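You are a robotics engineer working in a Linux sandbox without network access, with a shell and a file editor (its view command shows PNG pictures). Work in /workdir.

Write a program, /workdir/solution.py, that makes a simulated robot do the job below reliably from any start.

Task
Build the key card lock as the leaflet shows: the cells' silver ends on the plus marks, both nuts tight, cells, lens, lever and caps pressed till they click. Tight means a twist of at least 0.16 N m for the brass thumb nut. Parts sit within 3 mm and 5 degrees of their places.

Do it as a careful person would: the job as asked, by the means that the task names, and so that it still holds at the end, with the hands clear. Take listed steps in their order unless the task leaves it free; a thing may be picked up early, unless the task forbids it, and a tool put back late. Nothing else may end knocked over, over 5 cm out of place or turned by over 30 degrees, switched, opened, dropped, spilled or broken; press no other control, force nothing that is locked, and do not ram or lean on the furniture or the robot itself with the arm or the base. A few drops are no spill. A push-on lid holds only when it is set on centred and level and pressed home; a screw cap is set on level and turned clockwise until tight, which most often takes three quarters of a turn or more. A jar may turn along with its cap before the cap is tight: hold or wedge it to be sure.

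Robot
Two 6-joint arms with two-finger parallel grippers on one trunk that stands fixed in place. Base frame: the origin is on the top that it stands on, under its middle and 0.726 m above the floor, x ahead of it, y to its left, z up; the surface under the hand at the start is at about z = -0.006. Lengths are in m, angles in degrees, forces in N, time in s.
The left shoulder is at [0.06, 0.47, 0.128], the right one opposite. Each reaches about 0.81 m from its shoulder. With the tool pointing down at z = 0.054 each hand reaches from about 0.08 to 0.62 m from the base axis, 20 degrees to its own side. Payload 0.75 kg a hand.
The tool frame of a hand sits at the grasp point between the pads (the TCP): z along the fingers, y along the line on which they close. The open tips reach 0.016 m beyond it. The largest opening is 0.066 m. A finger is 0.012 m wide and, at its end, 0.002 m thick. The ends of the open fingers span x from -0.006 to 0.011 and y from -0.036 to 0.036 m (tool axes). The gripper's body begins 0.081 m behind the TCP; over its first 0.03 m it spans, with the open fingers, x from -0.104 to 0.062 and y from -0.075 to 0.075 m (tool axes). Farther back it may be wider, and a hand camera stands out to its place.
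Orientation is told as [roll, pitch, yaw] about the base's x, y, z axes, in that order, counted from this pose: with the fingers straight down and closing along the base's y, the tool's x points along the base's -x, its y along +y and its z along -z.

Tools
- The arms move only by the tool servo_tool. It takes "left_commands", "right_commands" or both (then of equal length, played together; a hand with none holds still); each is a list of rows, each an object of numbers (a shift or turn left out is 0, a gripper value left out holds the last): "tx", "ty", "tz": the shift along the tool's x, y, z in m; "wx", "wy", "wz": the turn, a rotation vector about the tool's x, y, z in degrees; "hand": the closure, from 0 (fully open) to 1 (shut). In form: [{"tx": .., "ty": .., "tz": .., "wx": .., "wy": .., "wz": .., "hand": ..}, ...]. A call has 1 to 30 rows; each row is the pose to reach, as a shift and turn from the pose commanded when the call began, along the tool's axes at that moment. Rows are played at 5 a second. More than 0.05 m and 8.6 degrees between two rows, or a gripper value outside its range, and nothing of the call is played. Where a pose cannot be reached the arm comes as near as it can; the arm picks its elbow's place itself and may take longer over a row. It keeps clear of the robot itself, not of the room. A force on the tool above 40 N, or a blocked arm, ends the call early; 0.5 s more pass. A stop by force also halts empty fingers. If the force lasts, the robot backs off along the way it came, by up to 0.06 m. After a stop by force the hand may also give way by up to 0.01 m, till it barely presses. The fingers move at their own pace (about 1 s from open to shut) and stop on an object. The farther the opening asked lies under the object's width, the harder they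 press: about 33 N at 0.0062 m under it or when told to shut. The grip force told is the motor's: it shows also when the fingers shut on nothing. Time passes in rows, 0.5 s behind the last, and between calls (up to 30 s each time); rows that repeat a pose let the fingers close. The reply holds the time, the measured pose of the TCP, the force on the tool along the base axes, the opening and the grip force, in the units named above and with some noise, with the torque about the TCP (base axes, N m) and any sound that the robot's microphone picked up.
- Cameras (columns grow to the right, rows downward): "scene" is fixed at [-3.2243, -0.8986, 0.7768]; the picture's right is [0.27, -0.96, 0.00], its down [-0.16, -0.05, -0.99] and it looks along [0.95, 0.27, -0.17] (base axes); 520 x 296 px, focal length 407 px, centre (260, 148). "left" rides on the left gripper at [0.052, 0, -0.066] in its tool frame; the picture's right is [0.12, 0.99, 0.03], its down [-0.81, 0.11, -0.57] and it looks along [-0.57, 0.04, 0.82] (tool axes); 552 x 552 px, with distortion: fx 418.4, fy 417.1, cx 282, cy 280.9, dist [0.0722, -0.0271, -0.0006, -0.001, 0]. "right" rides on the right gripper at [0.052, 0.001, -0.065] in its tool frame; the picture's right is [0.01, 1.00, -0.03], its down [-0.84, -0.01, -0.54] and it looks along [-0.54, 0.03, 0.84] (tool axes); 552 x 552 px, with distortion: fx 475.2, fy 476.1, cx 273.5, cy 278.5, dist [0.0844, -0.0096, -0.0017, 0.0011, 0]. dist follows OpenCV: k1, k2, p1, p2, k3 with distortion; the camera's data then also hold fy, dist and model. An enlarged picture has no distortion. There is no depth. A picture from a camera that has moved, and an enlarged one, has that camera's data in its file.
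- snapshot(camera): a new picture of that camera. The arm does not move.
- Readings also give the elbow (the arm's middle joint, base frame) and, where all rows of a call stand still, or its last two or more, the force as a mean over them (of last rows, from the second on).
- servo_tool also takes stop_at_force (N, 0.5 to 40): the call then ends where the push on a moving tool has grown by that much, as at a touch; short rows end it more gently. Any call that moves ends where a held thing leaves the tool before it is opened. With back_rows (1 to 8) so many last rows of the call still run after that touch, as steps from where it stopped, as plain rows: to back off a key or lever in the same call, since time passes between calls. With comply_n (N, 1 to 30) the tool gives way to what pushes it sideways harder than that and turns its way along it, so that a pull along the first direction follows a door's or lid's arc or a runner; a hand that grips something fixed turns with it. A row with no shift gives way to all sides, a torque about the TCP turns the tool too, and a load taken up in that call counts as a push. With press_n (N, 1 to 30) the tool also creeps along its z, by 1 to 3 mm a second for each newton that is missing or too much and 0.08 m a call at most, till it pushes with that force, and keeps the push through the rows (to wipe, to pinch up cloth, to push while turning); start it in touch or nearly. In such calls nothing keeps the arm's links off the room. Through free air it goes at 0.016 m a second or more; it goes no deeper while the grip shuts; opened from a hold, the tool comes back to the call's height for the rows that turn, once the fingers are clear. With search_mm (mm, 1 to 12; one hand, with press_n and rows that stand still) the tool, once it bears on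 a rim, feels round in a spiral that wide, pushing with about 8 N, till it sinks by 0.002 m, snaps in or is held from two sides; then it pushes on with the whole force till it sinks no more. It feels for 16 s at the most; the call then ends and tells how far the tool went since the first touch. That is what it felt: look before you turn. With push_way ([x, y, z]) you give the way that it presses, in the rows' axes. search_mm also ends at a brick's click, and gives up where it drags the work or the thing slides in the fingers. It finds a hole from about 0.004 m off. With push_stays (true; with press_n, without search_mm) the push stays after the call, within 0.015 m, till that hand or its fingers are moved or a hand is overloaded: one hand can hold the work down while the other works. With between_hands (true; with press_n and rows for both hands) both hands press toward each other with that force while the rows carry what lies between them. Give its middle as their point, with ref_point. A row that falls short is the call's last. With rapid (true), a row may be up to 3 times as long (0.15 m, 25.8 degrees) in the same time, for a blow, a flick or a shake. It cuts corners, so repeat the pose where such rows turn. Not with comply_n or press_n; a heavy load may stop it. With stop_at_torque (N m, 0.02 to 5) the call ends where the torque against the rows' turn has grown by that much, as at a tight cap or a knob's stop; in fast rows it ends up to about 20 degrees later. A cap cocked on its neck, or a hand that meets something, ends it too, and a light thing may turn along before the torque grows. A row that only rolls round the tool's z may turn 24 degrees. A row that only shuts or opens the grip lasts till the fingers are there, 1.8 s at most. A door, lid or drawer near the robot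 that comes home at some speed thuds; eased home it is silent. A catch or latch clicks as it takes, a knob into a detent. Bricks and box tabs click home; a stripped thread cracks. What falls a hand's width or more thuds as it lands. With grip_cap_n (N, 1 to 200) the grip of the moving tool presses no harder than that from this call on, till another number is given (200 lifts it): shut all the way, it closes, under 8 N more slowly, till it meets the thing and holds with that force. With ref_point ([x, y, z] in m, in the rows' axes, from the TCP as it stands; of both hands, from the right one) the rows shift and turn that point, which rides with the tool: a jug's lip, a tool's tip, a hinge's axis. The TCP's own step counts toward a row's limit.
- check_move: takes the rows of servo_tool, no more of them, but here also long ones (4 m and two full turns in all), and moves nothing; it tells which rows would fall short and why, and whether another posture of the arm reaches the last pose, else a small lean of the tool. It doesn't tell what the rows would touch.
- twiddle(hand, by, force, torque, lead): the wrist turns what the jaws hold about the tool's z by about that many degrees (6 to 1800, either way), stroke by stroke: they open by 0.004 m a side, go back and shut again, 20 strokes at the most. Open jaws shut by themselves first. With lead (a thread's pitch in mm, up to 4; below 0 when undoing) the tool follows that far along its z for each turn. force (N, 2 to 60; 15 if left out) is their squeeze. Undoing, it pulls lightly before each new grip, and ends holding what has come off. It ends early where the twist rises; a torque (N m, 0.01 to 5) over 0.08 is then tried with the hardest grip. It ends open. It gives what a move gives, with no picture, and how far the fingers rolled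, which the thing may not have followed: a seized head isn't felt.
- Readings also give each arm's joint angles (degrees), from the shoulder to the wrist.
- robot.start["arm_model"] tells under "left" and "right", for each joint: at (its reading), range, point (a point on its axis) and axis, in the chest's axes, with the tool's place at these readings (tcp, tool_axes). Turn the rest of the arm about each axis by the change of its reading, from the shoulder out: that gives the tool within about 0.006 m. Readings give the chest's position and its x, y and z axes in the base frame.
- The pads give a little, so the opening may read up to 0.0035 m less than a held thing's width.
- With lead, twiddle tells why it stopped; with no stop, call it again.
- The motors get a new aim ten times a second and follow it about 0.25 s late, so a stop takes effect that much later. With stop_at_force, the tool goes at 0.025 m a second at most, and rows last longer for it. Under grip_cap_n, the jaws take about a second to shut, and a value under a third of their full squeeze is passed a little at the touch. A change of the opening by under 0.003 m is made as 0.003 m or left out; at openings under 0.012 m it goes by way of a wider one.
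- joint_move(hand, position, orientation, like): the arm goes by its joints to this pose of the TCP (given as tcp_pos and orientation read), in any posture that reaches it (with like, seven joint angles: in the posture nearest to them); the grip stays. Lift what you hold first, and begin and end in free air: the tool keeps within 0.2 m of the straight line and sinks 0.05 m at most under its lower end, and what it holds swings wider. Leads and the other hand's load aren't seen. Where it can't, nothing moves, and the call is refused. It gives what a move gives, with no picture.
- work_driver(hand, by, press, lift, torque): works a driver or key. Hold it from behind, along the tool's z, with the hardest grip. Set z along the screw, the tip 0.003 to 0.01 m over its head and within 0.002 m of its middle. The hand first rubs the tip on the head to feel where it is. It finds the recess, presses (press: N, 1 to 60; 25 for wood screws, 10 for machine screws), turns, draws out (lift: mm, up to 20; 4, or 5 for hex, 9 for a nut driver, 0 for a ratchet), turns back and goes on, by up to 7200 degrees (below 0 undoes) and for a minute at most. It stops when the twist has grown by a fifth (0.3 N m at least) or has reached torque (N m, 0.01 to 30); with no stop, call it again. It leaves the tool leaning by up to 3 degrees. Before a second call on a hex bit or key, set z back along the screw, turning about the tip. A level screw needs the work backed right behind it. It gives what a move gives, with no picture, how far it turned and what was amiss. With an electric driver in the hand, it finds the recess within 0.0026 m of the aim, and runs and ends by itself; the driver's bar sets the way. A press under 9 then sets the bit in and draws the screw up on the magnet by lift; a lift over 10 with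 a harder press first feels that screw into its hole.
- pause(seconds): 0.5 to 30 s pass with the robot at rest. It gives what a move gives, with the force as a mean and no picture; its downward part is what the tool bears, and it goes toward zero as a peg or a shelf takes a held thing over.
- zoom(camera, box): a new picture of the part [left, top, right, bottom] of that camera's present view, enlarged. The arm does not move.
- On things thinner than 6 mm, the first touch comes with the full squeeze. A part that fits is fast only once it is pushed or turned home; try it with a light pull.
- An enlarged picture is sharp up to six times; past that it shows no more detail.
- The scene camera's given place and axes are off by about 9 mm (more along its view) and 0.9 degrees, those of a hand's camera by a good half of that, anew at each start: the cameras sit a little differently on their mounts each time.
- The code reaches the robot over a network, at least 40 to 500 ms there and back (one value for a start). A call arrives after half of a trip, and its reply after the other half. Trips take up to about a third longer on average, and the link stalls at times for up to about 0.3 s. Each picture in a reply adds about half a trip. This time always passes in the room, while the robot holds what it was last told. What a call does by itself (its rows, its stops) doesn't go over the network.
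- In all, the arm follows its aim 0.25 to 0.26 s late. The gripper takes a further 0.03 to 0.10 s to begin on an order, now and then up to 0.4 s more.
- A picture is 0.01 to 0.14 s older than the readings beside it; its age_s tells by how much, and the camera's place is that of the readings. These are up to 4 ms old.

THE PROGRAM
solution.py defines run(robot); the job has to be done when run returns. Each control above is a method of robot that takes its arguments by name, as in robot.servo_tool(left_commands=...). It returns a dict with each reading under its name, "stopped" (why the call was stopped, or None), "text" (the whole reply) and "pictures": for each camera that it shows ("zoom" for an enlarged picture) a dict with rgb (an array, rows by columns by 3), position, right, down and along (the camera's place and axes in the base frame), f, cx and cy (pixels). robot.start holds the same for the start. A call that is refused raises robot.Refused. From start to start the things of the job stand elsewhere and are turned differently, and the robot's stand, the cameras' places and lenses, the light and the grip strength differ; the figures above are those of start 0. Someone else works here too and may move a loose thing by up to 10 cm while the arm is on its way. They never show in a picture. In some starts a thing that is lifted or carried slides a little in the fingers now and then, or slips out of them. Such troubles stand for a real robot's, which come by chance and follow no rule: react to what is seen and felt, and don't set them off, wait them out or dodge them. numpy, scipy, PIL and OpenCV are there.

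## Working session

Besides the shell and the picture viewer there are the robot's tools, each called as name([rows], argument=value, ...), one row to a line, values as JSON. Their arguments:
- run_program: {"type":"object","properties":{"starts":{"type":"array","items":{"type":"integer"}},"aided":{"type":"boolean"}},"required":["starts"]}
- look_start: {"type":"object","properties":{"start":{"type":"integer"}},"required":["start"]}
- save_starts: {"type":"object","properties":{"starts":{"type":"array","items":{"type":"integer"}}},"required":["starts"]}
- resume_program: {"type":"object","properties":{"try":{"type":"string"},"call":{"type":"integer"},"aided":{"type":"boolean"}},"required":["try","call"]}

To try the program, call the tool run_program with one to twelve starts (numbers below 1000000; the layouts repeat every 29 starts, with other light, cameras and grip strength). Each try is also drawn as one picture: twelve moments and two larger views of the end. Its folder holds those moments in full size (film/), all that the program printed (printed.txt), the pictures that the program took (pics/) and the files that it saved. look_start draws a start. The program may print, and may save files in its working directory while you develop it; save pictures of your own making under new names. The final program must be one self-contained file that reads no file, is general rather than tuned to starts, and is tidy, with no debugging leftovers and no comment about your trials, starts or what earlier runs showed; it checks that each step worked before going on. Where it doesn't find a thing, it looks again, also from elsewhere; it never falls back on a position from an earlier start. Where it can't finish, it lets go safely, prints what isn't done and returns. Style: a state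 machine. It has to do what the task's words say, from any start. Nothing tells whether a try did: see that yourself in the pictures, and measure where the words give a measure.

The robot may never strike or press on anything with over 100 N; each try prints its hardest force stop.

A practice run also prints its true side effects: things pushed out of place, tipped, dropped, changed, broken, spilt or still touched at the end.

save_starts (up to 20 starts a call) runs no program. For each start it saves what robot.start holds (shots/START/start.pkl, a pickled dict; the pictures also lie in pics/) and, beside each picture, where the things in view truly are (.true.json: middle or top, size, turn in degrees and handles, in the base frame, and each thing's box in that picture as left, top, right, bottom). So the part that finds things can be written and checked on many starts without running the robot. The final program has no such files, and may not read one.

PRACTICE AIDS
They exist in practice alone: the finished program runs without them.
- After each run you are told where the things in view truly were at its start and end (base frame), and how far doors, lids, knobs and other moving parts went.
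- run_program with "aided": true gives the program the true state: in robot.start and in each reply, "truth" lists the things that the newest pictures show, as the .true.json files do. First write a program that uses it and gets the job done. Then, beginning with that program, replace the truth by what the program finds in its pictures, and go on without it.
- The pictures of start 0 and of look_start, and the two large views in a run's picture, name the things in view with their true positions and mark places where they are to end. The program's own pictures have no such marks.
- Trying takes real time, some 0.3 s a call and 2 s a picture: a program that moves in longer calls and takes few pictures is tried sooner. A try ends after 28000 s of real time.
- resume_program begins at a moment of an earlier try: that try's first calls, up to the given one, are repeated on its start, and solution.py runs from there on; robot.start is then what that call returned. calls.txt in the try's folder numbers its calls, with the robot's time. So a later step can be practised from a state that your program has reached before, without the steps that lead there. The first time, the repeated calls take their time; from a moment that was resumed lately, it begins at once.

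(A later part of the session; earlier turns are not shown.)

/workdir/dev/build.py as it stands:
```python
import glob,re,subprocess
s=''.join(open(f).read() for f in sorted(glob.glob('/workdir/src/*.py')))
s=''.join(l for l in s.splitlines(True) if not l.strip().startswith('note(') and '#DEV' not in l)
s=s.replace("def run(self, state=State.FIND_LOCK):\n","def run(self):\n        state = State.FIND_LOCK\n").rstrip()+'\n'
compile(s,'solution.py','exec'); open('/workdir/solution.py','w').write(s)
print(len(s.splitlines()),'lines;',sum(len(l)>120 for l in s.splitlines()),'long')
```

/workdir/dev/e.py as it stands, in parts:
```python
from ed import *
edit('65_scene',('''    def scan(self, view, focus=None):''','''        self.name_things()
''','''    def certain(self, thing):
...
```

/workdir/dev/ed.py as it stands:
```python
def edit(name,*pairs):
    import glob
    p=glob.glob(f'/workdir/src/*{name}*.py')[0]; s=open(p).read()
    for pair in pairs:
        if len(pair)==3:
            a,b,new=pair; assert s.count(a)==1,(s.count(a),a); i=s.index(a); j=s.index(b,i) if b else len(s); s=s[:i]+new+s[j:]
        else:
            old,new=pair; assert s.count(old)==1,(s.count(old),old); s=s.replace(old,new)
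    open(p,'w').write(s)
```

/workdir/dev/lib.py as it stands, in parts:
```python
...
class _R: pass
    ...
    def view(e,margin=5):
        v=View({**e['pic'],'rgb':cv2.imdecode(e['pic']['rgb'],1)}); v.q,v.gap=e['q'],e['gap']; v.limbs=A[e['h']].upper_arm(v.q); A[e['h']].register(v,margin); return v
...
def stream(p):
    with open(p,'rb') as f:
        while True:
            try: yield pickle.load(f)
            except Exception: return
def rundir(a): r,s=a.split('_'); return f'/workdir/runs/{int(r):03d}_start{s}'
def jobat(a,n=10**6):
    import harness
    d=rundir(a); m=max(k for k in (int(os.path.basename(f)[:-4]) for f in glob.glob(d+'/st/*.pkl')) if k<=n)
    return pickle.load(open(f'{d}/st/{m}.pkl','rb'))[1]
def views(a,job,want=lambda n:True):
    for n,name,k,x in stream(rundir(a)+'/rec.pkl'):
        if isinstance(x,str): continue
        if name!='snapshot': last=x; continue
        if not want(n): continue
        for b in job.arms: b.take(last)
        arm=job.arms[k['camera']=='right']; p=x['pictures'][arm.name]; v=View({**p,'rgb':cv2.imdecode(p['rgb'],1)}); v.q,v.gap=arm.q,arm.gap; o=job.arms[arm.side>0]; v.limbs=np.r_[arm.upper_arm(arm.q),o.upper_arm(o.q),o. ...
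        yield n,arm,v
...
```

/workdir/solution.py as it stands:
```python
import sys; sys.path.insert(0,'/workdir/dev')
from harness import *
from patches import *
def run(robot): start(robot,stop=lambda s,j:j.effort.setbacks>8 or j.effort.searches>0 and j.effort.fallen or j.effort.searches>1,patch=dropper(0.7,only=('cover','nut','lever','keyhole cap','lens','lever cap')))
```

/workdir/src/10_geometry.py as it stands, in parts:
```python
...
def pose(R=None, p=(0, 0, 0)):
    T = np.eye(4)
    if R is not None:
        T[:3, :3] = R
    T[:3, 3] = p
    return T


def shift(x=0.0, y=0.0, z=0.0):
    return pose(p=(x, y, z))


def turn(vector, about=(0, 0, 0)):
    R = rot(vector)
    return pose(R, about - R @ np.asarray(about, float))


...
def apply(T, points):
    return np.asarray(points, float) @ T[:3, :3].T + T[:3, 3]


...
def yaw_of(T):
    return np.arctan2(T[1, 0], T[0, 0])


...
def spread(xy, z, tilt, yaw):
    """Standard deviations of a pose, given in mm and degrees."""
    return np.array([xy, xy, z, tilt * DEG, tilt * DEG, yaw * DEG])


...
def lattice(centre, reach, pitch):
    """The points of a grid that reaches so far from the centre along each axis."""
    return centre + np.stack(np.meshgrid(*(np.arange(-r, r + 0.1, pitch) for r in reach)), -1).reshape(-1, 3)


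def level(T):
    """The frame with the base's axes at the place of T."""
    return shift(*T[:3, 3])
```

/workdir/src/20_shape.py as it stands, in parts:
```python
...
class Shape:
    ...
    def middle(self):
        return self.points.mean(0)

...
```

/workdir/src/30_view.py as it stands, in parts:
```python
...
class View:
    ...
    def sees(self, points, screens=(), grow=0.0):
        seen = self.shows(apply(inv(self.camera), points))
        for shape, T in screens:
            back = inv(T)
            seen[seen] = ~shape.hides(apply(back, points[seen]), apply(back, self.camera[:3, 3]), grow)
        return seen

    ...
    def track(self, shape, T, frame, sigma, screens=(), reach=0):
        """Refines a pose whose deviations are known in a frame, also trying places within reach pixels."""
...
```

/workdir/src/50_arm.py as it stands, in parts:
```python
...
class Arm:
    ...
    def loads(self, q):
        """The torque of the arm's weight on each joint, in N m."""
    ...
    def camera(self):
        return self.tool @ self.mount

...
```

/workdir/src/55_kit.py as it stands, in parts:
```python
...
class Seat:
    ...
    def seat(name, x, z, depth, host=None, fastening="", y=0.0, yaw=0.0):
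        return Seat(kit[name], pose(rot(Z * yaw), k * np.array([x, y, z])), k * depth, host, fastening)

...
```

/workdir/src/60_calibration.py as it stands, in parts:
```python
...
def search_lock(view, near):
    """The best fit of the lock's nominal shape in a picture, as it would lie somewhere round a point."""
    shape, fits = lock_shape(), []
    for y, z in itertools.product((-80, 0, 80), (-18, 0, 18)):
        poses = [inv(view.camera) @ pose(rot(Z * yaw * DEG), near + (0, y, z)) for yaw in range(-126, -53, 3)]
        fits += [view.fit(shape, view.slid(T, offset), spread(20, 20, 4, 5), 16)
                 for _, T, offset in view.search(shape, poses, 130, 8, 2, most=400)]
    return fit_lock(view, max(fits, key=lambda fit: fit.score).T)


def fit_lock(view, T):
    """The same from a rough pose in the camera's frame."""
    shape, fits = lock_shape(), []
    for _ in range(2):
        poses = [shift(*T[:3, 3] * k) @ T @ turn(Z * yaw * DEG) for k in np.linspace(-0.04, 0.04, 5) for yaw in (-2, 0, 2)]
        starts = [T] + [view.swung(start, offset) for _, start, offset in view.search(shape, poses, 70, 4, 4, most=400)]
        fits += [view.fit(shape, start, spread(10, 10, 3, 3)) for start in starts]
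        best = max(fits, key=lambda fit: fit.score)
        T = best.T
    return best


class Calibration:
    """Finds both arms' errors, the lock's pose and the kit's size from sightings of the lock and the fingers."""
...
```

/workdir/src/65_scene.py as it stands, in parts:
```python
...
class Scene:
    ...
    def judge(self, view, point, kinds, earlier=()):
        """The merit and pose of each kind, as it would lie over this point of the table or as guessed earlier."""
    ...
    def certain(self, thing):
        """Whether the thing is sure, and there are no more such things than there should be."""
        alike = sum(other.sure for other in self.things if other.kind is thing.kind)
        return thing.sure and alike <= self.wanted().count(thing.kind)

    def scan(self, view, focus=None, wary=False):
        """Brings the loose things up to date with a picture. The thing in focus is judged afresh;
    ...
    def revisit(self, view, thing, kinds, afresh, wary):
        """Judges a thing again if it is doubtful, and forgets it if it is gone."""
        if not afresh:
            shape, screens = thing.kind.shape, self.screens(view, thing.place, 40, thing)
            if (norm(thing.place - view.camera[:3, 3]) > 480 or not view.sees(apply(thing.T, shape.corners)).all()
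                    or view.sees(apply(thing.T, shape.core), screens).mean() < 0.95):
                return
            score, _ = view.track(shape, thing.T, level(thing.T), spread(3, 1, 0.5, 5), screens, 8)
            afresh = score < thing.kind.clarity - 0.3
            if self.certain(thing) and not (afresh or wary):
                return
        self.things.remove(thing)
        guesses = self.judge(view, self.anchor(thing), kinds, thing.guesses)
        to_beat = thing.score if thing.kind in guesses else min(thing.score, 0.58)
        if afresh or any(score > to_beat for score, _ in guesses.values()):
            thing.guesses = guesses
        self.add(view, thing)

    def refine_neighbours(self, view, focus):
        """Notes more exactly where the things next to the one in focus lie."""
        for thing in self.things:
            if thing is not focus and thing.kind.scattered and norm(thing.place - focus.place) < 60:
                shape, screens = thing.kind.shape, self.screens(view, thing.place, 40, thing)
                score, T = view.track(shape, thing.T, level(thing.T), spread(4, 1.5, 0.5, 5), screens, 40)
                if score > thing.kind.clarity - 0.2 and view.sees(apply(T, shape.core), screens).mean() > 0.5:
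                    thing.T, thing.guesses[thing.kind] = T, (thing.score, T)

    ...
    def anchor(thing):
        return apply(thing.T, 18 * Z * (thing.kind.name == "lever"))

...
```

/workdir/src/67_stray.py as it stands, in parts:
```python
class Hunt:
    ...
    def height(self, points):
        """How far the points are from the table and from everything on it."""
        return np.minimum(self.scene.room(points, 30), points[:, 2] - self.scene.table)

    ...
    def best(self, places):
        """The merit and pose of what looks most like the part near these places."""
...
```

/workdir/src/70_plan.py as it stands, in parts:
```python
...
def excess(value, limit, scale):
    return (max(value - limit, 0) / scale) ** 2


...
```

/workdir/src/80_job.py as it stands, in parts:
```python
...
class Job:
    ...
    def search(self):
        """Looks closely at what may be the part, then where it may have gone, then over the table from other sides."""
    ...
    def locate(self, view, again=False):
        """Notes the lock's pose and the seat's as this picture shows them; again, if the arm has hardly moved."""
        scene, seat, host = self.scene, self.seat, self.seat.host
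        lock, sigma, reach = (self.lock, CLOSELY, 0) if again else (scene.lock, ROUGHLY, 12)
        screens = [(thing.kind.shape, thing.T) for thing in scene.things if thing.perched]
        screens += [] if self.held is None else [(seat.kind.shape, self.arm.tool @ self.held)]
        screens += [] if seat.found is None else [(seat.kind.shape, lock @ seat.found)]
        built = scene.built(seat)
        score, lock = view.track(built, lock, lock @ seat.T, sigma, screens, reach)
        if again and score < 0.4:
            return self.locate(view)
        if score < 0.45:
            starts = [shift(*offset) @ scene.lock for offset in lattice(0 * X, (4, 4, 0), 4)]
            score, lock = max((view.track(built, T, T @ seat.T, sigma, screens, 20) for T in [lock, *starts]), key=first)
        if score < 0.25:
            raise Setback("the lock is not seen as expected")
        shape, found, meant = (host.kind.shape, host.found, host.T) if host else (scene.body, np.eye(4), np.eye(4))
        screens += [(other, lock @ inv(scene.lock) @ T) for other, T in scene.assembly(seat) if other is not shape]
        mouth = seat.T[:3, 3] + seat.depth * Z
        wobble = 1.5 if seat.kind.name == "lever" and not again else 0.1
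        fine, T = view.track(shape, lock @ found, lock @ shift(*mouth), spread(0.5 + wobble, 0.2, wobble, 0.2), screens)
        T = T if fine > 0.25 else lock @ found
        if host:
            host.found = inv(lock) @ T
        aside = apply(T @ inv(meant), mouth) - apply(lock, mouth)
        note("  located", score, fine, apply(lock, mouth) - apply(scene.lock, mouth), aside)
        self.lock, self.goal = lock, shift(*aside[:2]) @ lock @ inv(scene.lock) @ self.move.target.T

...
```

View /workdir/view/a.png

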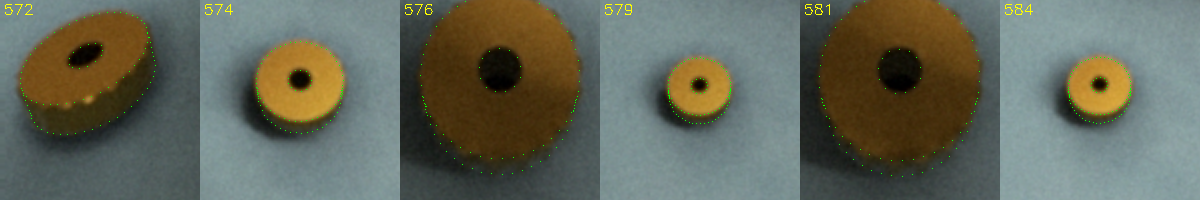

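```bash
cd /workdir/dev; python - <<'E'
from ed import edit
edit('65_scene',('''        """Judges a thing again if it is doubtful, and forgets it if it is gone."""''','''    def refine_neighbours''','''        """Judges a thing again if it is doubtful, and forgets it if it is gone."""
        shape, screens = thing.kind.shape, self.screens(view, thing.place, 40, thing)
        in_view = (norm(thing.place - view.camera[:3, 3]) < 480 and view.sees(apply(thing.T, shape.corners)).all()
                   and view.sees(apply(thing.T, shape.core), screens).mean() >= 0.95)
        if not (in_view or afresh):
            return
        score, _ = view.track(shape, thing.T, level(thing.T), spread(3, 1, 0.5, 5), screens, 8 + 8 * afresh)
        gone = score < thing.kind.clarity - 0.3
        if self.certain(thing) and not (afresh or gone or wary):
            return
        self.things.remove(thing)
        guesses = self.judge(view, self.anchor(thing), kinds, thing.guesses)
        to_beat = thing.score if thing.kind in guesses else min(thing.score, 0.58)
        if gone or afresh and (guesses or not thing.sure) or any(score > to_beat for score, _ in guesses.values()):
            thing.guesses = guesses
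        self.add(view, thing)

'''))
E
cat > t_tmp.py <<'E'
from lib import *
import harness,lib
a='47_154'
for n0,n1 in((574,576),(579,581)):
  job=jobat(a,n0); t=job.move.thing
  for n,arm,v in views(a,job,lambda n:n==n1):
    job.scene.scan(v,t); print(t in job.scene.things,t.guesses and t.score); break
for n,name,k,x in stream(rundir(a)+'/rec.pkl'):
    if n==181: print([l for l in x['text'].split('\n') if 'reach' in l]); break
E
python t_tmp.py; python audit.py 47; cat ../src/55_kit.py
```

```text
True 0.6505123215176938
True 0.6110674036532061
["left hand out of reach, approached as far as the arm can: row 6 (row 6: the arm would meet the robot's body; short by 0.004 m and 0.0 degrees)"]
47_149 11 | spindle [ 0.4  0.1 -1.8] yaw -0 tilt 0
47_150 16 | spindle [ 0.4 -0.2 -2. ] yaw 0 tilt 0
47_151 18 | board [-0.7  0.6 -0.2] yaw -2 tilt 0; spring ring [ 1.4  0.6 -0.6] yaw 0 tilt 0; key cylinder [ 1.5  0.4 -0.6] yaw 1 tilt 0; spindle [ 1.5 -0.4 -2.4] yaw 1 tilt 0
47_153 18 | spindle [ 0.3  0.3 -2.4] yaw -0 tilt 0
47_154 18 | key cylinder [-0.   0.1 -0. ] yaw -2 tilt 0; spindle [ 0.8 -0.5 -1.6] yaw -1 tilt 0
# ---------------------------------------------------------------- parts and seats

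ALL_ROUND, HALF_ROUND, ACROSS_Y, ACROSS_X = range(0, 360, 15), range(0, 180, 15), (0, 180), (90, 270)
LEANS = (0, 10, -10, 20, -20, 30, -30)
STEEP, FROM_BELOW = (40, -40, 50, -50), (70, -70, 90, -90, 110, -110, 130, -130, 140, -140, 160, -160, 180)


@dataclass(eq=False)
class Grip:
    """The tool's pose in a part's frame, the width it holds, how awkward it is, whether it serves at a seat,
    and how the part is tipped when it is stood on its foot with this grip."""
    T: np.ndarray
    width: float
    cost: float
    fits: bool
    tipped: np.ndarray = None


@dataclass(eq=False)
class Kind:
    """A kind of part. Its colour is given against the table's, and it looks the same when turned by the period.
    The odd grips serve when it has tumbled."""
    name: str
    shape: Shape
    colour: tuple
    clarity: float
    grips: list
    period: float = TURN
    rests: tuple = (np.eye(4),)
    axis: tuple = (0, 0, 1)
    patch: np.ndarray = None
    scattered: bool = True
    odd_grips: list = field(default_factory=list)
    reversible: bool = False
    weight: float = 0.0

    def yaws(self, pitch):
        """Turns about the vertical that make a difference."""
        return np.arange(0, self.period or TURN * (self.axis[2] == 0) or pitch, pitch)

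    def likenesses(self):
        """The turns that leave the part as it is."""
        return [turn(np.multiply(self.axis, a)) for a in np.arange(0, TURN - 1e-6, self.period or 15 * DEG)]

    def lying(self, angle, like):
        """How it rests when it is tipped over by this angle, to the same side as at a given pose."""
        T = turn(Y * angle) @ turn(Z * np.arctan2(like[2, 1], -like[2, 0])) @ shift(z=-self.shape.middle[2])
        return shift(z=-apply(T, self.shape.points)[:, 2].min()) @ T

    def overturned(self, T):
        return T @ turn(np.pi * X, np.mean(self.shape.bounds, 0))

    def nearest(self, T, other):
        """The likeness of the pose T that is turned most like the other pose."""
        angle = rotvec(inv(T) @ other) @ self.axis
        return T @ turn(np.multiply(self.axis, angle - wrap(angle, self.period) if self.period else angle))


@dataclass(eq=False)
class Seat:
    """Where a part belongs in the lock, how far above that it first meets the seat, and what holds it there."""
    kind: Kind
    T: np.ndarray
    depth: float
    host: "Seat" = None
    fastening: str = ""
    origin: np.ndarray = None
    found: np.ndarray = None
    fastened: bool = False
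    done: bool = False


def squeezed(held, grip):
    """A part's pose in the tool's frame, once the shutting fingers have pushed it to their middle."""
    x, y, z = apply(held @ grip.T, PAD)
    return shift(y=-y) @ held


def make_kit(k):
    """The kinds of part of a kit that is k times the nominal size."""

    def grips(centre, width, yaws, leans=LEANS, rolls=(0,), cost=0.0, fits=True):
        return [Grip(tool_pose(k * np.array(centre), yaw * DEG, 0, roll * DEG) @ turn(Y * lean * DEG)
                     @ shift(*-PAD - 1.73 * abs(np.sin(2 * lean * DEG)) * Z), k * width, cost, fits)
                for lean in leans for yaw in yaws for roll in rolls]

    def odd(high, low, width, yaws=(0,), from_below=None):
        return (grips(high * Z, width, yaws, STEEP, fits=False)
                + grips(low * Z, width, from_below or yaws, FROM_BELOW, fits=False))

    def endwise(height, yaws=(0,), aside=0.0):
        """Grips on the two ends of a part that lies on its side."""
        return [grip for yaw in yaws for roll in (90, -90) for x in (-3, 0, 3)
                for grip in grips(rot(Z * yaw * DEG) @ (x, -aside * np.sign(roll), height / 2), height, [yaw], [0], [roll],
                                  4 + abs(x), False)]

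    def cap(name, radius, bore, height, colour, clarity):
        return Kind(name, cap_shape(radius, bore, height), colour, clarity, grips(7 * Z, 2 * radius, [0]), 0,
                    patch=k * (height * Z + 6.5 * np.array([X, Y, 0 * X, -X, -Y])),
                    odd_grips=odd(7.5, 4.5, 2 * radius) + endwise(height, aside=bore))

    def ring(name, radius, bore, height, colour, clarity):
        return Kind(name, ring_shape(radius, bore, height), colour, clarity, grips(7 * Z, 2 * radius, [0]), 0,
                    odd_grips=odd(7.5, 4.5, 2 * radius) + endwise(height, aside=bore + 1), reversible=True)

    def righting(way, yaw, height, lift):
        """A grip on the lying lever's hub, with one finger beside the bar."""
        T = tool_pose(k * height * Z, (90 - way * 65) * DEG, 60 * DEG) @ turn(Z * yaw) @ shift(*-PAD)
        return Grip(T, k * 27.8, 0, False, shift(z=lift) @ turn(-Y * way * 17 * DEG, -13.5 * way * k * X))

    def toppling(way, yaw):
        """A grip on the upper wall of a cover that lies on its side."""
        T = tool_pose(k * np.array([0, 22 * way, 14.75]), 0, 0, -way * np.pi / 2) @ turn(Z * yaw) @ shift(*-PAD)
        return Grip(T, k * 29.5, 0, False, turn(X * way * 36 * DEG, -30 * way * k * Y))

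    along_bar = [grip for y, cost in ((-28, 0), (-60, 5), (-92, 12)) for width, rolls in ((20, [0]), (12.8, (90, -90)))
                 for grip in grips((0, y, 25.4), width, ACROSS_X, LEANS, rolls, cost, False)]
    on_side = [shift(z=13.9 * k) @ turn(X * 2.1 * DEG) @ turn(Y * way * np.pi / 2) @ shift(z=-18 * k) for way in (-1, 1)]
    kinds = [
        Kind("cell", cell_shape(), (0.8, -0.6, -0.35), 0.52,
             grips(0 * Z, 13.9, ACROSS_Y) + grips(0 * Z, 50.3, ACROSS_X, [0], cost=8)
             + [grip for x in (-14, 14) for grip in grips(x * X, 13.9, ACROSS_Y, (0, 25, -25), cost=5, fits=False)],
             0, (shift(z=6.95 * k),), (1, 0, 0), k * np.linspace(-21 * X, -13 * X, 5),
             odd_grips=grips(0 * Z, 13.9, ACROSS_Y, STEEP, fits=False)),
        Kind("hub", hub_shape(), (0.38, -0.72, -0.42), 0.68, grips(13 * Z, 24.8, ALL_ROUND),
             odd_grips=odd(13, 9, 24.8, ALL_ROUND, [yaw for yaw in ALL_ROUND if abs(wrap(yaw, 180)) < 50])
             + endwise(17.8, ALL_ROUND, 6)),
        Kind("motor", motor_shape(), (0.16, -0.14, 0.3), 0.6,
             grips((0, -9, 13), 19.7, ACROSS_X) + grips((0, -1, 12), 39.7, ACROSS_Y, cost=4),
             odd_grips=odd(11, 9, 41, ACROSS_Y) + grips((0, -9, 11), 19.7, ACROSS_X, STEEP, fits=False)),
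        Kind("board", board_shape(), (-0.46, -0.55, -0.57), 0.65, grips(9.5 * Z, 20, ALL_ROUND),
             odd_grips=odd(5, 2, 44, ACROSS_Y)),
        ring("spring ring", 19.9, 12.85, 10.9, (-0.16, 0.32, -0.3), 0.7),
        ring("coil", 15.9, 10.35, 10.5, (0.69, -0.52, -0.58), 0.72),
        Kind("key cylinder", key_cylinder_shape(), (0.33, -0.65, -0.33), 0.65,
             grips(16 * Z, 17, HALF_ROUND), np.pi,
             odd_grips=odd(14, 10, 17, HALF_ROUND) + endwise(22.7, HALF_ROUND, 1)),
        Kind("holder", Shape().tube(22, 0, 22, 6.5).tube(7, 0, 4, edges=""), (0.36, -0.39, -0.17), 0.7, [], 0),
        Kind("spindle", spindle_shape(), (0.16, -0.12, 0.0), 0.6, grips(42 * Z, 8, [0]), np.pi / 2, (),
             odd_grips=grips(40 * Z, 8, [0], STEEP) + odd(27, 27, 8) + endwise(54, range(0, 90, 15), 3),
             scattered=False, reversible=True),
        Kind("cover", cover_shape(), (0.35, -0.55, -0.15), 0.65, grips(17 * Z, 60, ACROSS_Y),
             odd_grips=[toppling(way, yaw) for way in (-1, 1) for yaw in (0, np.pi)], scattered=False, weight=2),
        Kind("nut", nut_shape(), (0.4, -0.73, -0.37), 0.73, grips(8 * Z, 23.8, [0]), 0,
             odd_grips=odd(9.5, 7, 23.8) + endwise(14, aside=5)),
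        Kind("lever", lever_shape(), (0.3, -0.5, -0.1), 0.6,
             grips(22 * Z, 27.8, (258, 270, 282)) + grips(22 * Z, 27.8, (78, 90, 102), cost=4)
             + along_bar + [righting(way, *how) for way in (-1, 1) for how in ((0, 5.2, 0.5), (np.pi, 3.8, 3.5))],
             rests=(np.eye(4), *on_side), weight=1),
        cap("keyhole cap", 12, 9, 12, (0.15, -0.11, -0.05), 0.56),
        cap("lens", 21, 16, 13, (0.18, -0.12, -1.2), 0.65),
        cap("lever cap", 14, 11.1, 12, (0.47, -0.24, -0.56), 0.66),
    ]
    for kind in kinds:
        kind.shape = kind.shape.scaled(k)
    return {kind.name: kind for kind in kinds}


def make_seats(kit, k, bay_turns):
    """The seats in the leaflet's order."""

    def seat(name, x, z, depth, host=None, fastening="", y=0.0, yaw=0.0):
        return Seat(kit[name], pose(rot(Z * yaw), k * np.array([x, y, z])), k * depth, host, fastening)

    hub, board, cover = seat("hub", HUB_X, 0, 5.9), seat("board", BOARD_X, 3.7, 5.5), seat("cover", 0, -3, 32)
    spindle = seat("spindle", HUB_X, 2, 16, hub)
    lever = seat("lever", HUB_X, 26.5, 29.5, spindle, "click")
    return [*(seat("cell", x, 9.3, 9, None, "click", y, yaw) for (x, y), yaw in zip(BAYS, bay_turns)),
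            hub, seat("motor", MOTOR_X, 0, 6), board,
            seat("spring ring", HUB_X, 5.9, 12, hub), seat("coil", BOARD_X, 5.3, 13.4, board),
            seat("key cylinder", KEY_X, 0, 7.8), spindle, cover,
            seat("nut", -STUD_X, 26.5, 12, None, "thread"), seat("nut", STUD_X, 26.5, 12, None, "thread"),
            lever, seat("keyhole cap", KEY_X, 26.5, 5, cover, "click"), seat("lens", BOARD_X, 26.5, 5, cover, "click"),
            seat("lever cap", HUB_X, 60.5, 5, lever, "click")]
```

```bash
cd /workdir/dev; python build.py; awk 'length>120 && $0 !~ /^ *note\(/ {print FILENAME":"FNR": "$0}' ../src/*.py | sed 's#../src/##'; cat ../src/00_head.py ../src/10_geometry.py; sed -n 100,143p ../src/20_shape.py; sed -n 1,78p ../src/45_parts.py; python -m pyflakes ../solution.py 2>&1 | head
```

```text
2699 lines; 17 long
30_view.py:215:         """Scores and poses, best first, of a shape that lies within reach pixels of one of the poses, at their height."""
30_view.py:217:         for _, T, offset in self.search(shape, inv(self.camera) @ np.array(poses), reach, cell, keep, screens, 45 * cell):
30_view.py:240:         depth = cv2.morphologyEx(bright, cv2.MORPH_BLACKHAT, np.ones((25, 25))).ravel() * (norm(face[:, :2], axis=1) < 6)
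40_lock.py:45:             for wall in ((x0, x0 + inset, -y, y), (x1 - inset, x1, -y, y), (x0, x1, -y, inset - y), (x0, x1, y - inset, y)):
50_arm.py:31:     corners = np.array([(-1.5, 0, 14.5), (9.4, 0, 14.5), (-22, 5.5, -46), (13, 5.5, -46), (19.5, 33, -46), (-22, 33, -46)])
50_arm.py:373:         """Goes to the pose T and pushes straight down at a point of the tool, then shakes the joints by these angles."""
55_kit.py:94:                 for grip in grips(rot(Z * yaw * DEG) @ (x, -aside * np.sign(roll), height / 2), height, [yaw], [0], [roll],
55_kit.py:118:     on_side = [shift(z=13.9 * k) @ turn(X * 2.1 * DEG) @ turn(Y * way * np.pi / 2) @ shift(z=-18 * k) for way in (-1, 1)]
60_calibration.py:17:         poses = [shift(*T[:3, 3] * k) @ T @ turn(Z * yaw * DEG) for k in np.linspace(-0.04, 0.04, 5) for yaw in (-2, 0, 2)]
67_stray.py:126:         turns += [turn(np.pi * X, middle + z * Z) for z in (-3, 3)] + [turn(np.pi / 2 * a, middle) for a in (X, Y, -X, -Y)]
70_plan.py:91:             best.cost += excess(arm.loads(q)[1] + self.thing.kind.weight * norm(T[:2, 3] - arm.shoulder[:2]) / 1e3, 10.1, 0.2)
80_job.py:157:                     self.calibration = self.calibration or Calibration(self.arms, pose(rot(Z * yaw_of(T)), (*T[:2, 3], 26)))
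80_job.py:254:             trusted = thing.sure or not thing.kind.scattered or thing.examined and (thing.score > 0.5 or not effort.leads)
80_job.py:351:             scene.scan(view, min(scene.things, key=lambda other: norm(other.place - thing.place) + 20 * (not other.kind.scattered)))
80_job.py:376:         score, T = view.track(kind.shape, move.source.T, level(thing.T), sigma, self.scene.screens(view, thing.place, 25, thing))
80_job.py:470:             score, lock = max((view.track(built, T, T @ seat.T, sigma, screens, 20) for T in [lock, *starts]), key=first)
80_job.py:644:         found = [(inv(seat.T) @ T, np.eye(3) - 0.97 * np.outer(sight, sight)) for part, T, sight in found if part > 0.65 * score]
"""Builds the key card lock. Lengths are in mm and angles in radians, except at the robot's interface."""
import enum
import functools
import itertools
import operator
from dataclasses import dataclass, field

import cv2
import numpy as np
from scipy.optimize import least_squares, linear_sum_assignment
from scipy.spatial.transform import Rotation

# ---------------------------------------------------------------- geometry

DEG, TURN = np.pi / 180, 2 * np.pi
X, Y, Z = np.eye(3)
norm = np.linalg.norm
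first, price, rating = operator.itemgetter(0), operator.attrgetter("cost"), operator.attrgetter("score")


def unit(v):
    return v / np.maximum(norm(v, axis=-1, keepdims=True), 1e-12)


def wrap(angle, period=TURN):
    return (angle + period / 2) % period - period / 2


def rot(vector):
    return cv2.Rodrigues(np.asarray(vector, float))[0]


def rotvec(R):
    return Rotation.from_matrix(R[:3, :3]).as_rotvec()


def pose(R=None, p=(0, 0, 0)):
    T = np.eye(4)
    if R is not None:
        T[:3, :3] = R
    T[:3, 3] = p
    return T


def shift(x=0.0, y=0.0, z=0.0):
    return pose(p=(x, y, z))


def turn(vector, about=(0, 0, 0)):
    R = rot(vector)
    return pose(R, about - R @ np.asarray(about, float))


def inv(T):
    return pose(T[:3, :3].T, -T[:3, :3].T @ T[:3, 3])


def apply(T, points):
    return np.asarray(points, float) @ T[:3, :3].T + T[:3, 3]


def step(twist):
    """The pose given by a shift and a rotation vector."""
    return pose(rot(twist[3:]), twist[:3])


def twist_of(T):
    return np.r_[T[:3, 3], rotvec(T)]


def adjoint(T):
    """Carries a small shift and turn from the frame T into the frame that T is given in."""
    R = T[:3, :3]
    return np.block([[R, np.cross(T[:3, 3], R.T).T], [0 * R, R]])


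def yaw_of(T):
    return np.arctan2(T[1, 0], T[0, 0])


def tilt_of(T):
    return np.arccos(np.clip(T[2, 2], -1, 1))


def spread(xy, z, tilt, yaw):
    """Standard deviations of a pose, given in mm and degrees."""
    return np.array([xy, xy, z, tilt * DEG, tilt * DEG, yaw * DEG])


def leeway(T, frame, sigma):
    """The covariance of the pose T in its own frame, from deviations given in another frame."""
    carry = adjoint(inv(T) @ frame)
    return carry @ np.diag(np.square(sigma)) @ carry.T


def attitudes(count):
    """Rotations spread evenly over all there are, and those that lay an axis upright."""
    s = np.arange(count) + 0.5
    a, b, small, large = TURN * s / 2 ** 0.5, TURN * s / 1.533751, np.sqrt(s / count), np.sqrt(1 - s / count)
    even = Rotation.from_quat(np.c_[small * np.sin(a), small * np.cos(a), large * np.sin(b), large * np.cos(b)])
    return [*even.as_matrix(), *(rot(Z * yaw * DEG) @ rot(face * np.pi / 2)
                                 for yaw in range(0, 360, 10) for face in (0 * X, X, -X, Y, -Y, 2 * X))]


def lattice(centre, reach, pitch):
    """The points of a grid that reaches so far from the centre along each axis."""
    return centre + np.stack(np.meshgrid(*(np.arange(-r, r + 0.1, pitch) for r in reach)), -1).reshape(-1, 3)


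def level(T):
    """The frame with the base's axes at the place of T."""
    return shift(*T[:3, 3])


            a, b = (z0 - grow - p[:, 2]) / d[:, 2], (z1 + grow - p[:, 2]) / d[:, 2]
            t0, t1 = np.maximum(np.minimum(a, b), 0), np.minimum(np.maximum(a, b), 1)
            p, d = p[:, :2], d[:, :2]
            nearest = np.clip(-np.sum(p * d, 1) / np.sum(d * d, 1), t0, t1)
            r0, r1, least = (norm(p + d * t[:, None], axis=1) for t in (t0, t1, nearest))
            hidden |= (t0 < t1) & (least < radius + grow) & (np.maximum(r0, r1) > bore - grow)
        return hidden

    def distance(self, points):
        """How far each point is from the nearest solid."""
        least = np.full(len(points), 1e4)
        for frame, low, high in self.boxes:
            p = apply(frame, points)
            out = np.maximum(low - p, p - high)
            least = np.minimum(least, norm(np.maximum(out, 0), axis=1) + np.minimum(out.max(1), 0))
        for frame, radius, bore, z0, z1 in self.tubes:
            p = apply(frame, points)
            r = norm(p[:, :2], axis=1)
            out = np.c_[np.maximum(r - radius, bore - r) if bore else r - radius,
                        np.maximum(z0 - p[:, 2], p[:, 2] - z1)]
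            least = np.minimum(least, norm(np.maximum(out, 0), axis=1) + np.minimum(out.max(1), 0))
        return least

    def corners(self):
        """The corners of boxes round all solids."""
        spans = self.boxes + [(frame, (-r, -r, z0), (r, r, z1)) for frame, r, _, z0, z1 in self.tubes]
        return np.vstack([apply(inv(frame), list(itertools.product(*zip(low, high)))) for frame, low, high in spans])

    def bounds(self):
        return self.corners.min(0), self.corners.max(0)

    @property
    def middle(self):
        return self.points.mean(0)

    def core(self):
        """Points spread through the solids."""
        points = np.random.default_rng(0).uniform(*self.bounds, (6000, 3))
        return points[self.distance(points) < -1.5][:150]


def cap_shape(radius, bore, top):
    s = Shape().tube(radius, 0.4, top - 1.5, bore + 0.5).tube(radius - 1.5, 5.8, top, edges="t")
    return s.circle(radius, 5.8).circle(bore + 0.5, 0).circle(bore, 5.8)


def nut_shape():
    return Shape().tube(11.8, 5, 14).tube(7, 0.4, 5).circle(3.15, 14).circle(3.15, 0.4)


def ring_shape(radius, bore, top):
    s = Shape().tube(radius, 0.4, top, bore + 1).tube(radius - 1, 1, 10, bore, edges="")
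    return s.circle(bore + 1, 11).circle(bore, 10).circle(bore, 1)


def cell_shape():
    s = Shape().tube(6.95, -25.1, 23.9, at=ALONG_X).circle(6.95, 11, ALONG_X)
    return s.tube(2.4, 23.9, 25.2, at=ALONG_X, edges="ts")


def hub_shape():
    s = Shape().tube(12.4, 0.5, 17.8).box(-24.1, -12.1, -2.6, 2.6, 0.2, 5.4)
    return s.rect(-4.3, 4.3, -4.3, 4.3, 18).rect(-4.3, 4.3, -4.3, 4.3, 0.3)


def motor_shape():
    s = Shape().box(-9.85, 9.85, -20.9, -1.4, 0.3, 18.8).box(-10, 10, -1.4, 20.9, 0.3, 4.9)
    return s.tube(7, -1.4, 18.8, at=shift(z=11.6) @ ALONG_Y)


def board_shape():
    s = Shape().tube(10, 1.6, 13.5).tube(8.5, 1.6, 15, edges="t").box(-25, 25, -22, 22, 0, 1.6, "tb")
    for k in (-1, 1):
        s.circle(2.45, 1.6, shift(19 * k, 17)).rect(17 * k, 23 * k, -20, -14, 2.1)
        for y in (-8, -3, 2, 7):
            s.rect(19.9 * k, 22.1 * k, y - 1.6, y + 1.6, 1.7)
    return s


def key_cylinder_shape():
    return Shape(slot=23).tube(8.5, 0.5, 22.7).rect(-0.8, 0.8, -4.2, 4.2, 23)


def spindle_shape():
    return Shape().box(-4, 4, -4, 4, 1, 53).box(-3, 3, -3, 3, 0, 54, "t")


def cover_shape():
    s = Shape(3.0).box(-176.5, 176.5, -30, 30, 0, 29.5)
    s.pitch = 1.2
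    for k in (-1, 1):
        s.circle(3.3, 29.5, shift(k * STUD_X)).circle(2.35, 30, shift(-40.4, 8 * k))
    for at, radius, bore in ((shift(BOARD_X), 15.4, 11.7), (shift(KEY_X), 8.5, 6.2)):
        s.tube(radius, 29.5, 34, at=at, edges="b").tube(radius + 0.45, 33.4, 34.45, at=at, edges="t")
        s.circle(bore, 34.45, at)
    return s.circle(6.2, 29.5, shift(HUB_X))


def lever_shape():
    s = Shape(2.0).tube(13.9, 0.5, 33.5).tube(10.8, 33.5, 38, edges="ts").tube(9.8, 33.5, 39, edges="t")
    for x in (-3.3, 3.3):
        s.tube(6.4, -111, -13, at=shift(x, 0, 25.45) @ ALONG_Y, edges="s")
        s.tube(6.4, 4, 28, at=shift(x, -108.8), edges="s")
    s.box(-3.3, 3.3, -111, -13, 19.1, 31.8, "").box(-3.3, 3.3, -115.2, -102.4, 4, 28, "")
    return s.rect(-4.75, 4.75, -4.75, 4.75, 0)


def leaflet_shape():
    """The leaning leaflet with its panels' borders; its frame lies on the middle of its foot."""
    face = Shape(6.0).box(-207, 207, -3, 300, -4, 0, "").rect(-203, 203, 0, 296, 0)
    for y in (8, 92, 176, 260):
        face.line((-194, y, 0), (194, y, 0))
    for x, y0, y1 in ((-97, 8, 260), (0, 92, 260), (97, 92, 260), (49, 8, 92)):
        face.line((x, y0, 0), (x, y1, 0))
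    for y, depth in ((110, 160), (200, 90), (260, 40)):
        face.box(-203, 203, 0, y, -depth, -4, "")
    return Shape().join(face, turn(X * 60 * DEG))
python3.13: No module named pyflakes
```

```bash
cd /workdir/dev; cp -r ../src /tmp/src_before_tidy; python - <<'E'
from ed import edit
edit('00_head',('import least_squares, linear','import linear'),
('''"""Builds the key card lock. Lengths are in mm and angles in radians, except at the robot's interface."""''',
'''"""Builds the key card lock.

The hand cameras find the lock and the parts by fitting their outlines to the pictures. The same sightings tell what
each arm's readings are off by. The state machine at the end of the file, Job, then fetches, fits and checks one part
after the other, in the leaflet's order.

Lengths are in mm and angles in radians, except at the robot's interface. Poses are 4 x 4 matrices.
"""'''))
edit('30_view',('''"""Scores and poses, best first, of a shape that lies within reach pixels of one of the poses, at their height."""''',
'''"""Scores and poses, best first, of a shape within reach pixels of one of the poses, and at their height."""'''),
('''        for _, T, offset in self.search(shape, inv(self.camera) @ np.array(poses), reach, cell, keep, screens, 45 * cell):''',
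'''        starts = inv(self.camera) @ np.array(poses)
        for _, T, offset in self.search(shape, starts, reach, cell, keep, screens, 45 * cell):'''),
('''np.ones((25, 25))).ravel() * (norm(face[:, :2], axis=1) < 6)''','''np.ones((25, 25))).ravel()
        depth *= norm(face[:, :2], axis=1) < 6'''))
edit('40_lock',('''(x1 - inset, x1, -y, y), (x0, x1, -y,''','''(x1 - inset, x1, -y, y),
                         (x0, x1, -y,'''))
edit('50_arm',('''(9.4, 0, 14.5), (-22, 5.5, -46),''','''(9.4, 0, 14.5),
                        (-22, 5.5, -46),'''),
('''"""Goes to the pose T and pushes straight down at a point of the tool, then shakes the joints by these angles."""''',
'''"""Goes to the pose T, pushes straight down at a point of the tool, and shakes the joints by these angles."""'''))
edit('55_kit',('''(x, -aside * np.sign(roll), height / 2), height, [yaw], [0], [roll],
                                  4 + abs(x), False)]''','''(x, -aside * np.sign(roll), height / 2), height,
                                  [yaw], [0], [roll], 4 + abs(x), False)]'''),
('''@ shift(z=-18 * k) for way in (-1, 1)]''','''@ shift(z=-18 * k)
               for way in (-1, 1)]'''),
('''    x, y, z = apply(held @ grip.T, PAD)
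    return shift(y=-y) @ held''','''    return shift(y=-apply(held @ grip.T, PAD)[1]) @ held'''))
edit('60_cal',('''turn(Z * yaw * DEG) for k in np.linspace(-0.04''','''turn(Z * yaw * DEG)
                 for k in np.linspace(-0.04'''),
('fit_lock(view, max(fits, key=lambda fit: fit.score).T)','fit_lock(view, max(fits, key=rating).T)'),
('best = max(fits, key=lambda fit: fit.score)','best = max(fits, key=rating)'))
edit('67_stray',('''for z in (-3, 3)] + [turn(np.pi / 2''','''for z in (-3, 3)]
        turns += [turn(np.pi / 2'''))
edit('70_plan',('''            best.cost += excess(arm.loads(q)[1] + self.thing.kind.weight * norm(T[:2, 3] - arm.shoulder[:2]) / 1e3, 10.1, 0.2)''',
'''            burden = self.thing.kind.weight * norm(T[:2, 3] - arm.shoulder[:2]) / 1e3
            best.cost += excess(arm.loads(q)[1] + burden, 10.1, 0.2)'''))
edit('80_job',('''                    self.calibration = self.calibration or Calibration(self.arms, pose(rot(Z * yaw_of(T)), (*T[:2, 3], 26)))''',
'''                    lock = pose(rot(Z * yaw_of(T)), (*T[:2, 3], middle[2]))
                    self.calibration = self.calibration or Calibration(self.arms, lock)'''),
('''            trusted = thing.sure or not thing.kind.scattered or thing.examined and (thing.score > 0.5 or not effort.leads)''',
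'''            trusted = (thing.sure or not thing.kind.scattered
                       or thing.examined and (thing.score > 0.5 or not effort.leads))'''),
('''            scene.scan(view, min(scene.things, key=lambda other: norm(other.place - thing.place) + 20 * (not other.kind.scattered)))''',
'''            focus = min(scene.things, key=lambda other: norm(other.place - thing.place) - 20 * other.kind.scattered)
            scene.scan(view, focus)'''),
('''        score, T = view.track(kind.shape, move.source.T, level(thing.T), sigma, self.scene.screens(view, thing.place, 25, thing))''',
'''        screens = self.scene.screens(view, thing.place, 25, thing)
        score, T = view.track(kind.shape, move.source.T, level(thing.T), sigma, screens)'''),
('''            starts = [shift(*offset) @ scene.lock for offset in lattice(0 * X, (4, 4, 0), 4)]
            score, lock = max((view.track(built, T, T @ seat.T, sigma, screens, 20) for T in [lock, *starts]), key=first)''',
'''            starts = [lock] + [shift(*offset) @ scene.lock for offset in lattice(0 * X, (4, 4, 0), 4)]
            score, lock = max((view.track(built, T, T @ seat.T, sigma, screens, 20) for T in starts), key=first)'''),
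('''np.outer(sight, sight)) for part, T, sight''','''np.outer(sight, sight))
                 for part, T, sight'''))
E
python build.py; cat > t_unused.py <<'E'
import ast,re,collections
s=open('/workdir/solution.py').read(); t=ast.parse(s); words=collections.Counter(re.findall(r'\w+',s))
for n in ast.walk(t):
    if isinstance(n,(ast.FunctionDef,ast.ClassDef)) and words[n.name]<2 and words[n.name.upper()]<1: print('unused def',n.name)
    if isinstance(n,ast.FunctionDef):
        st={x.id for x in ast.walk(n) if isinstance(x,ast.Name) and isinstance(x.ctx,ast.Store)}|{a.arg for a in n.args.args}; ld={x.id for x in ast.walk(n) if isinstance(x,ast.Name) and isinstance(x.ctx,ast.Load)}
        if st-ld-{'_','self'}: print('unused local',n.name,st-ld-{'_','self'})
for n in t.body:
    for x in ast.walk(n) if isinstance(n,ast.Assign) else ():
        if isinstance(x,ast.Name) and words[x.id]<2: print('unused const',x.id)
    for a in getattr(n,'names',()):
        if words[a.asname or a.name]<2: print('unused import',a.name)
print(re.findall(r'\n\n\n\n.*',s)[:3], re.findall(r'.*(?:note\(|open\(|import os|pickle|truth|trial).*',s))
E
python t_unused.py; grep -n -B3 -A2 "^# ------" ../solution.py | head -60
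```

```text
2718 lines; 0 long
[] []
17-from scipy.optimize import linear_sum_assignment
18-from scipy.spatial.transform import Rotation
19-
20:# ---------------------------------------------------------------- geometry
21-
22-DEG, TURN = np.pi / 180, 2 * np.pi
--
119-    return shift(*T[:3, 3])
120-
121-
122:# ---------------------------------------------------------------- shapes
123-
124-ALONG_X = pose(rot(Y * np.pi / 2))
--
262-        return points[self.distance(points) < -1.5][:150]
263-
264-
265:# ---------------------------------------------------------------- pictures
266-
267-@dataclass
--
511-        return wrap(np.arctan2(axes[1, 0], axes[0, 0]), np.pi) if narrow < 0.5 and 3.5 < long < 8 else None
512-
513-
514:# ---------------------------------------------------------------- the kit
515-# The lock's frame lies on the middle of its plate: x runs from the cells to the lever, z is up.
516-# A part's frame lies on its underside and has the lock's axes once the part is fitted.
--
664-    return Shape().box(-1200, 1200, 452, 900, -200, 900, "").box(-1200, -770, -900, 900, -200, 900, "")
665-
666-
667:# ---------------------------------------------------------------- arms
668-
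669-DOWN = np.diag([-1.0, 1.0, -1.0])
--
1069-                           int(radius * view.focal[0] / centre[2]), 1, -1)
1070-
1071-
1072:# ---------------------------------------------------------------- parts and seats
1073-
1074-ALL_ROUND, HALF_ROUND, ACROSS_Y, ACROSS_X = range(0, 360, 15), range(0, 180, 15), (0, 180), (90, 270)
--
1245-            seat("lever cap", HUB_X, 60.5, 5, lever, "click")]
1246-
1247-
1248:# ---------------------------------------------------------------- calibration
1249-
1250-def search_lock(view, near):
--
1318-        self.use(self.values)
1319-
1320-
1321:# ---------------------------------------------------------------- the scene
1322-
1323-GLARE = np.array([0.15, -0.1])
--
1773-        if self.shape.slot:
1774-            T = max(T, self.kind.overturned(T), key=self.slotted)
1775-        return max(map(first, found)), T
1776:# ---------------------------------------------------------------- planning
```

```bash
cd /workdir/dev; printf '\n\n' >> ../src/67_stray.py; cat > t_tmp.py <<'E'
import glob,re,collections,numpy as np
S=collections.defaultdict(list)
for f in sorted(glob.glob('/workdir/runs/0[34][0-9]_*/log.txt')):
    if int(f.split('/')[3][:3])<33: continue
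    for l in open(f):
        if l.startswith('CHECK'): at=l.split('@')[1].split()[0]
        m=re.match(r'  sits ([a-z ]+) (\d\.\d+)',l)
        if m:
            x=np.array([float(a) for a in re.findall(r'-?\d+\.\d*',l)]); S[m[1]].append((x[1:],f.split('/')[3][1:].replace('start','')+'@'+at))
for k in ('cell','lens','keyhole cap','lever cap','nut'):
    v=S[k]; print(k,'z',[(float(x[2]),w) for x,w in sorted(v,key=lambda e:-e[0][2])[:5]],'turn',[(x[3:].tolist(),w) for x,w in sorted(v,key=lambda e:-np.linalg.norm(e[0][3:]))[:4]])
E
python t_tmp.py; grep "sits cell" ../runs/046_start147/log.txt ../runs/047_start149/log.txt; cat > t_tmp2.py <<'E'
from lib import *
for a,n0 in(('46_147',300),('47_149',400)):
  for n,name,k,x in stream(rundir(a)+'/rec.pkl'):
    if n>n0 and name=='snapshot':
        c=[t for t in x['truth'] if 'lock cell' in t['name']]
        if len(c)==4: [print(a,t) for t in c]; break
E
python t_tmp2.py
```

```text
cell z [(2.22, '35_117@182'), (1.8, '46_147@211'), (1.7, '39_131@214'), (1.7, '39_136@154'), (1.55, '43_138@242')] turn [([0.0, -2.01, 0.41], '46_141@220'), ([-0.0, 1.9, -0.01], '34_120@115'), ([0.0, -1.79, -0.2], '33_112@219'), ([-0.0, 1.56, -0.8], '46_145@141')]
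lens z [(1.69, '46_145@808'), (1.35, '35_117@753'), (0.94, '46_143@750'), (0.9, '46_144@777'), (0.87, '39_129@828')] turn [([-0.35, 0.5, 0.0], '33_116@788'), ([-0.37, 0.43, 0.0], '33_115@799'), ([-0.38, 0.36, -0.0], '35_126@742'), ([-0.02, 0.47, 0.0], '46_147@764')]
keyhole cap z [(0.9, '39_136@726'), (0.68, '35_125@754'), (0.64, '35_120@911'), (0.64, '39_132@736'), (0.62, '47_154@925')] turn [([1.02, -0.66, -0.0], '39_136@726'), ([0.84, -0.61, -0.0], '47_154@925'), ([-0.49, -0.46, 0.0], '34_118@710'), ([0.18, -0.56, -0.0], '39_133@674')]
lever cap z [(0.67, '35_125@956'), (0.57, '34_119@793'), (0.56, '39_129@860'), (0.56, '47_154@1058'), (0.55, '39_136@786')] turn [([-0.38, 0.79, 0.0], '46_144@808'), ([-0.7, 0.15, -0.0], '35_125@956'), ([-0.57, 0.33, -0.0], '34_121@782'), ([-0.07, 0.61, 0.0], '35_126@774')]
nut z [(1.61, '47_153@636'), (1.55, '33_115@578'), (1.54, '34_123@548'), (1.5, '46_143@535'), (1.41, '34_118@533')] turn [([1.01, -1.4, 0.0], '33_116@554'), ([1.21, -0.44, 0.0], '46_143@535'), ([0.09, -1.25, 0.0], '46_148@641'), ([1.05, -0.55, 0.0], '39_129@620')]
../runs/046_start147/log.txt:  sits cell 0.82 [-0.41 0.16 0.14] [0. 0.08 -0.1 ] True
../runs/046_start147/log.txt:  sits cell 0.81 [-0.16 0.17 0.11] [0. 1.38 0.24] True
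../runs/046_start147/log.txt:  sits cell 0.82 [-0.18 -0.06 -0.29] [-0. 0.41 -0.32] True
../runs/046_start147/log.txt:  sits cell 0.79 [-0.1 0.13 1.8 ] [0. -0.08 0.56] True
../runs/047_start149/log.txt:  sits cell 0.79 [-0.19 0.13 -0.03] [0. 1.3 -0.38] True
../runs/047_start149/log.txt:  sits cell 0.77 [-0.17 0.17 0.89] [0. 0.61 -0.03] True
../runs/047_start149/log.txt:  sits cell 0.66 [0.01 -0.06 0.13] [0. -0.99 -0.82] True
../runs/047_start149/log.txt:  sits cell 0.66 [0.21 -0.29 1.33] [-0. 0.52 -0.22] True
46_147 {'name': 'orange lock cell', 'centre': [0.237, 0.203, 0.039], 'size': [0.05, 0.014, 0.014], 'yaw': -81.0, 'tilt': 2, 'foot_top_z': [0.032, 0.047]}
46_147 {'name': 'orange lock cell', 'centre': [0.246, 0.146, 0.041], 'size': [0.05, 0.014, 0.014], 'yaw': -80.0, 'tilt': 0, 'foot_top_z': [0.034, 0.048]}
46_147 {'name': 'orange lock cell', 'centre': [0.268, 0.208, 0.039], 'size': [0.05, 0.014, 0.014], 'yaw': -81.0, 'tilt': 0, 'foot_top_z': [0.032, 0.046]}
46_147 {'name': 'orange lock cell', 'centre': [0.277, 0.151, 0.039], 'size': [0.05, 0.014, 0.014], 'yaw': -82.0, 'tilt': 105, 'foot_top_z': [0.03, 0.047]}
47_149 {'name': 'orange lock cell', 'centre': [0.265, 0.006, 0.037], 'size': [0.047, 0.013, 0.013], 'yaw': -92.0, 'tilt': 1, 'foot_top_z': [0.031, 0.044]}
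47_149 {'name': 'orange lock cell', 'centre': [0.236, 0.007, 0.038], 'size': [0.047, 0.013, 0.013], 'yaw': -92.0, 'tilt': 1, 'foot_top_z': [0.032, 0.045]}
47_149 {'name': 'orange lock cell', 'centre': [0.264, -0.048, 0.037], 'size': [0.047, 0.013, 0.013], 'yaw': -92.0, 'tilt': 1, 'foot_top_z': [0.031, 0.044]}
47_149 {'name': 'orange lock cell', 'centre': [0.234, -0.047, 0.039], 'size': [0.047, 0.013, 0.013], 'yaw': -92.0, 'tilt': 4, 'foot_top_z': [0.031, 0.046]}
```

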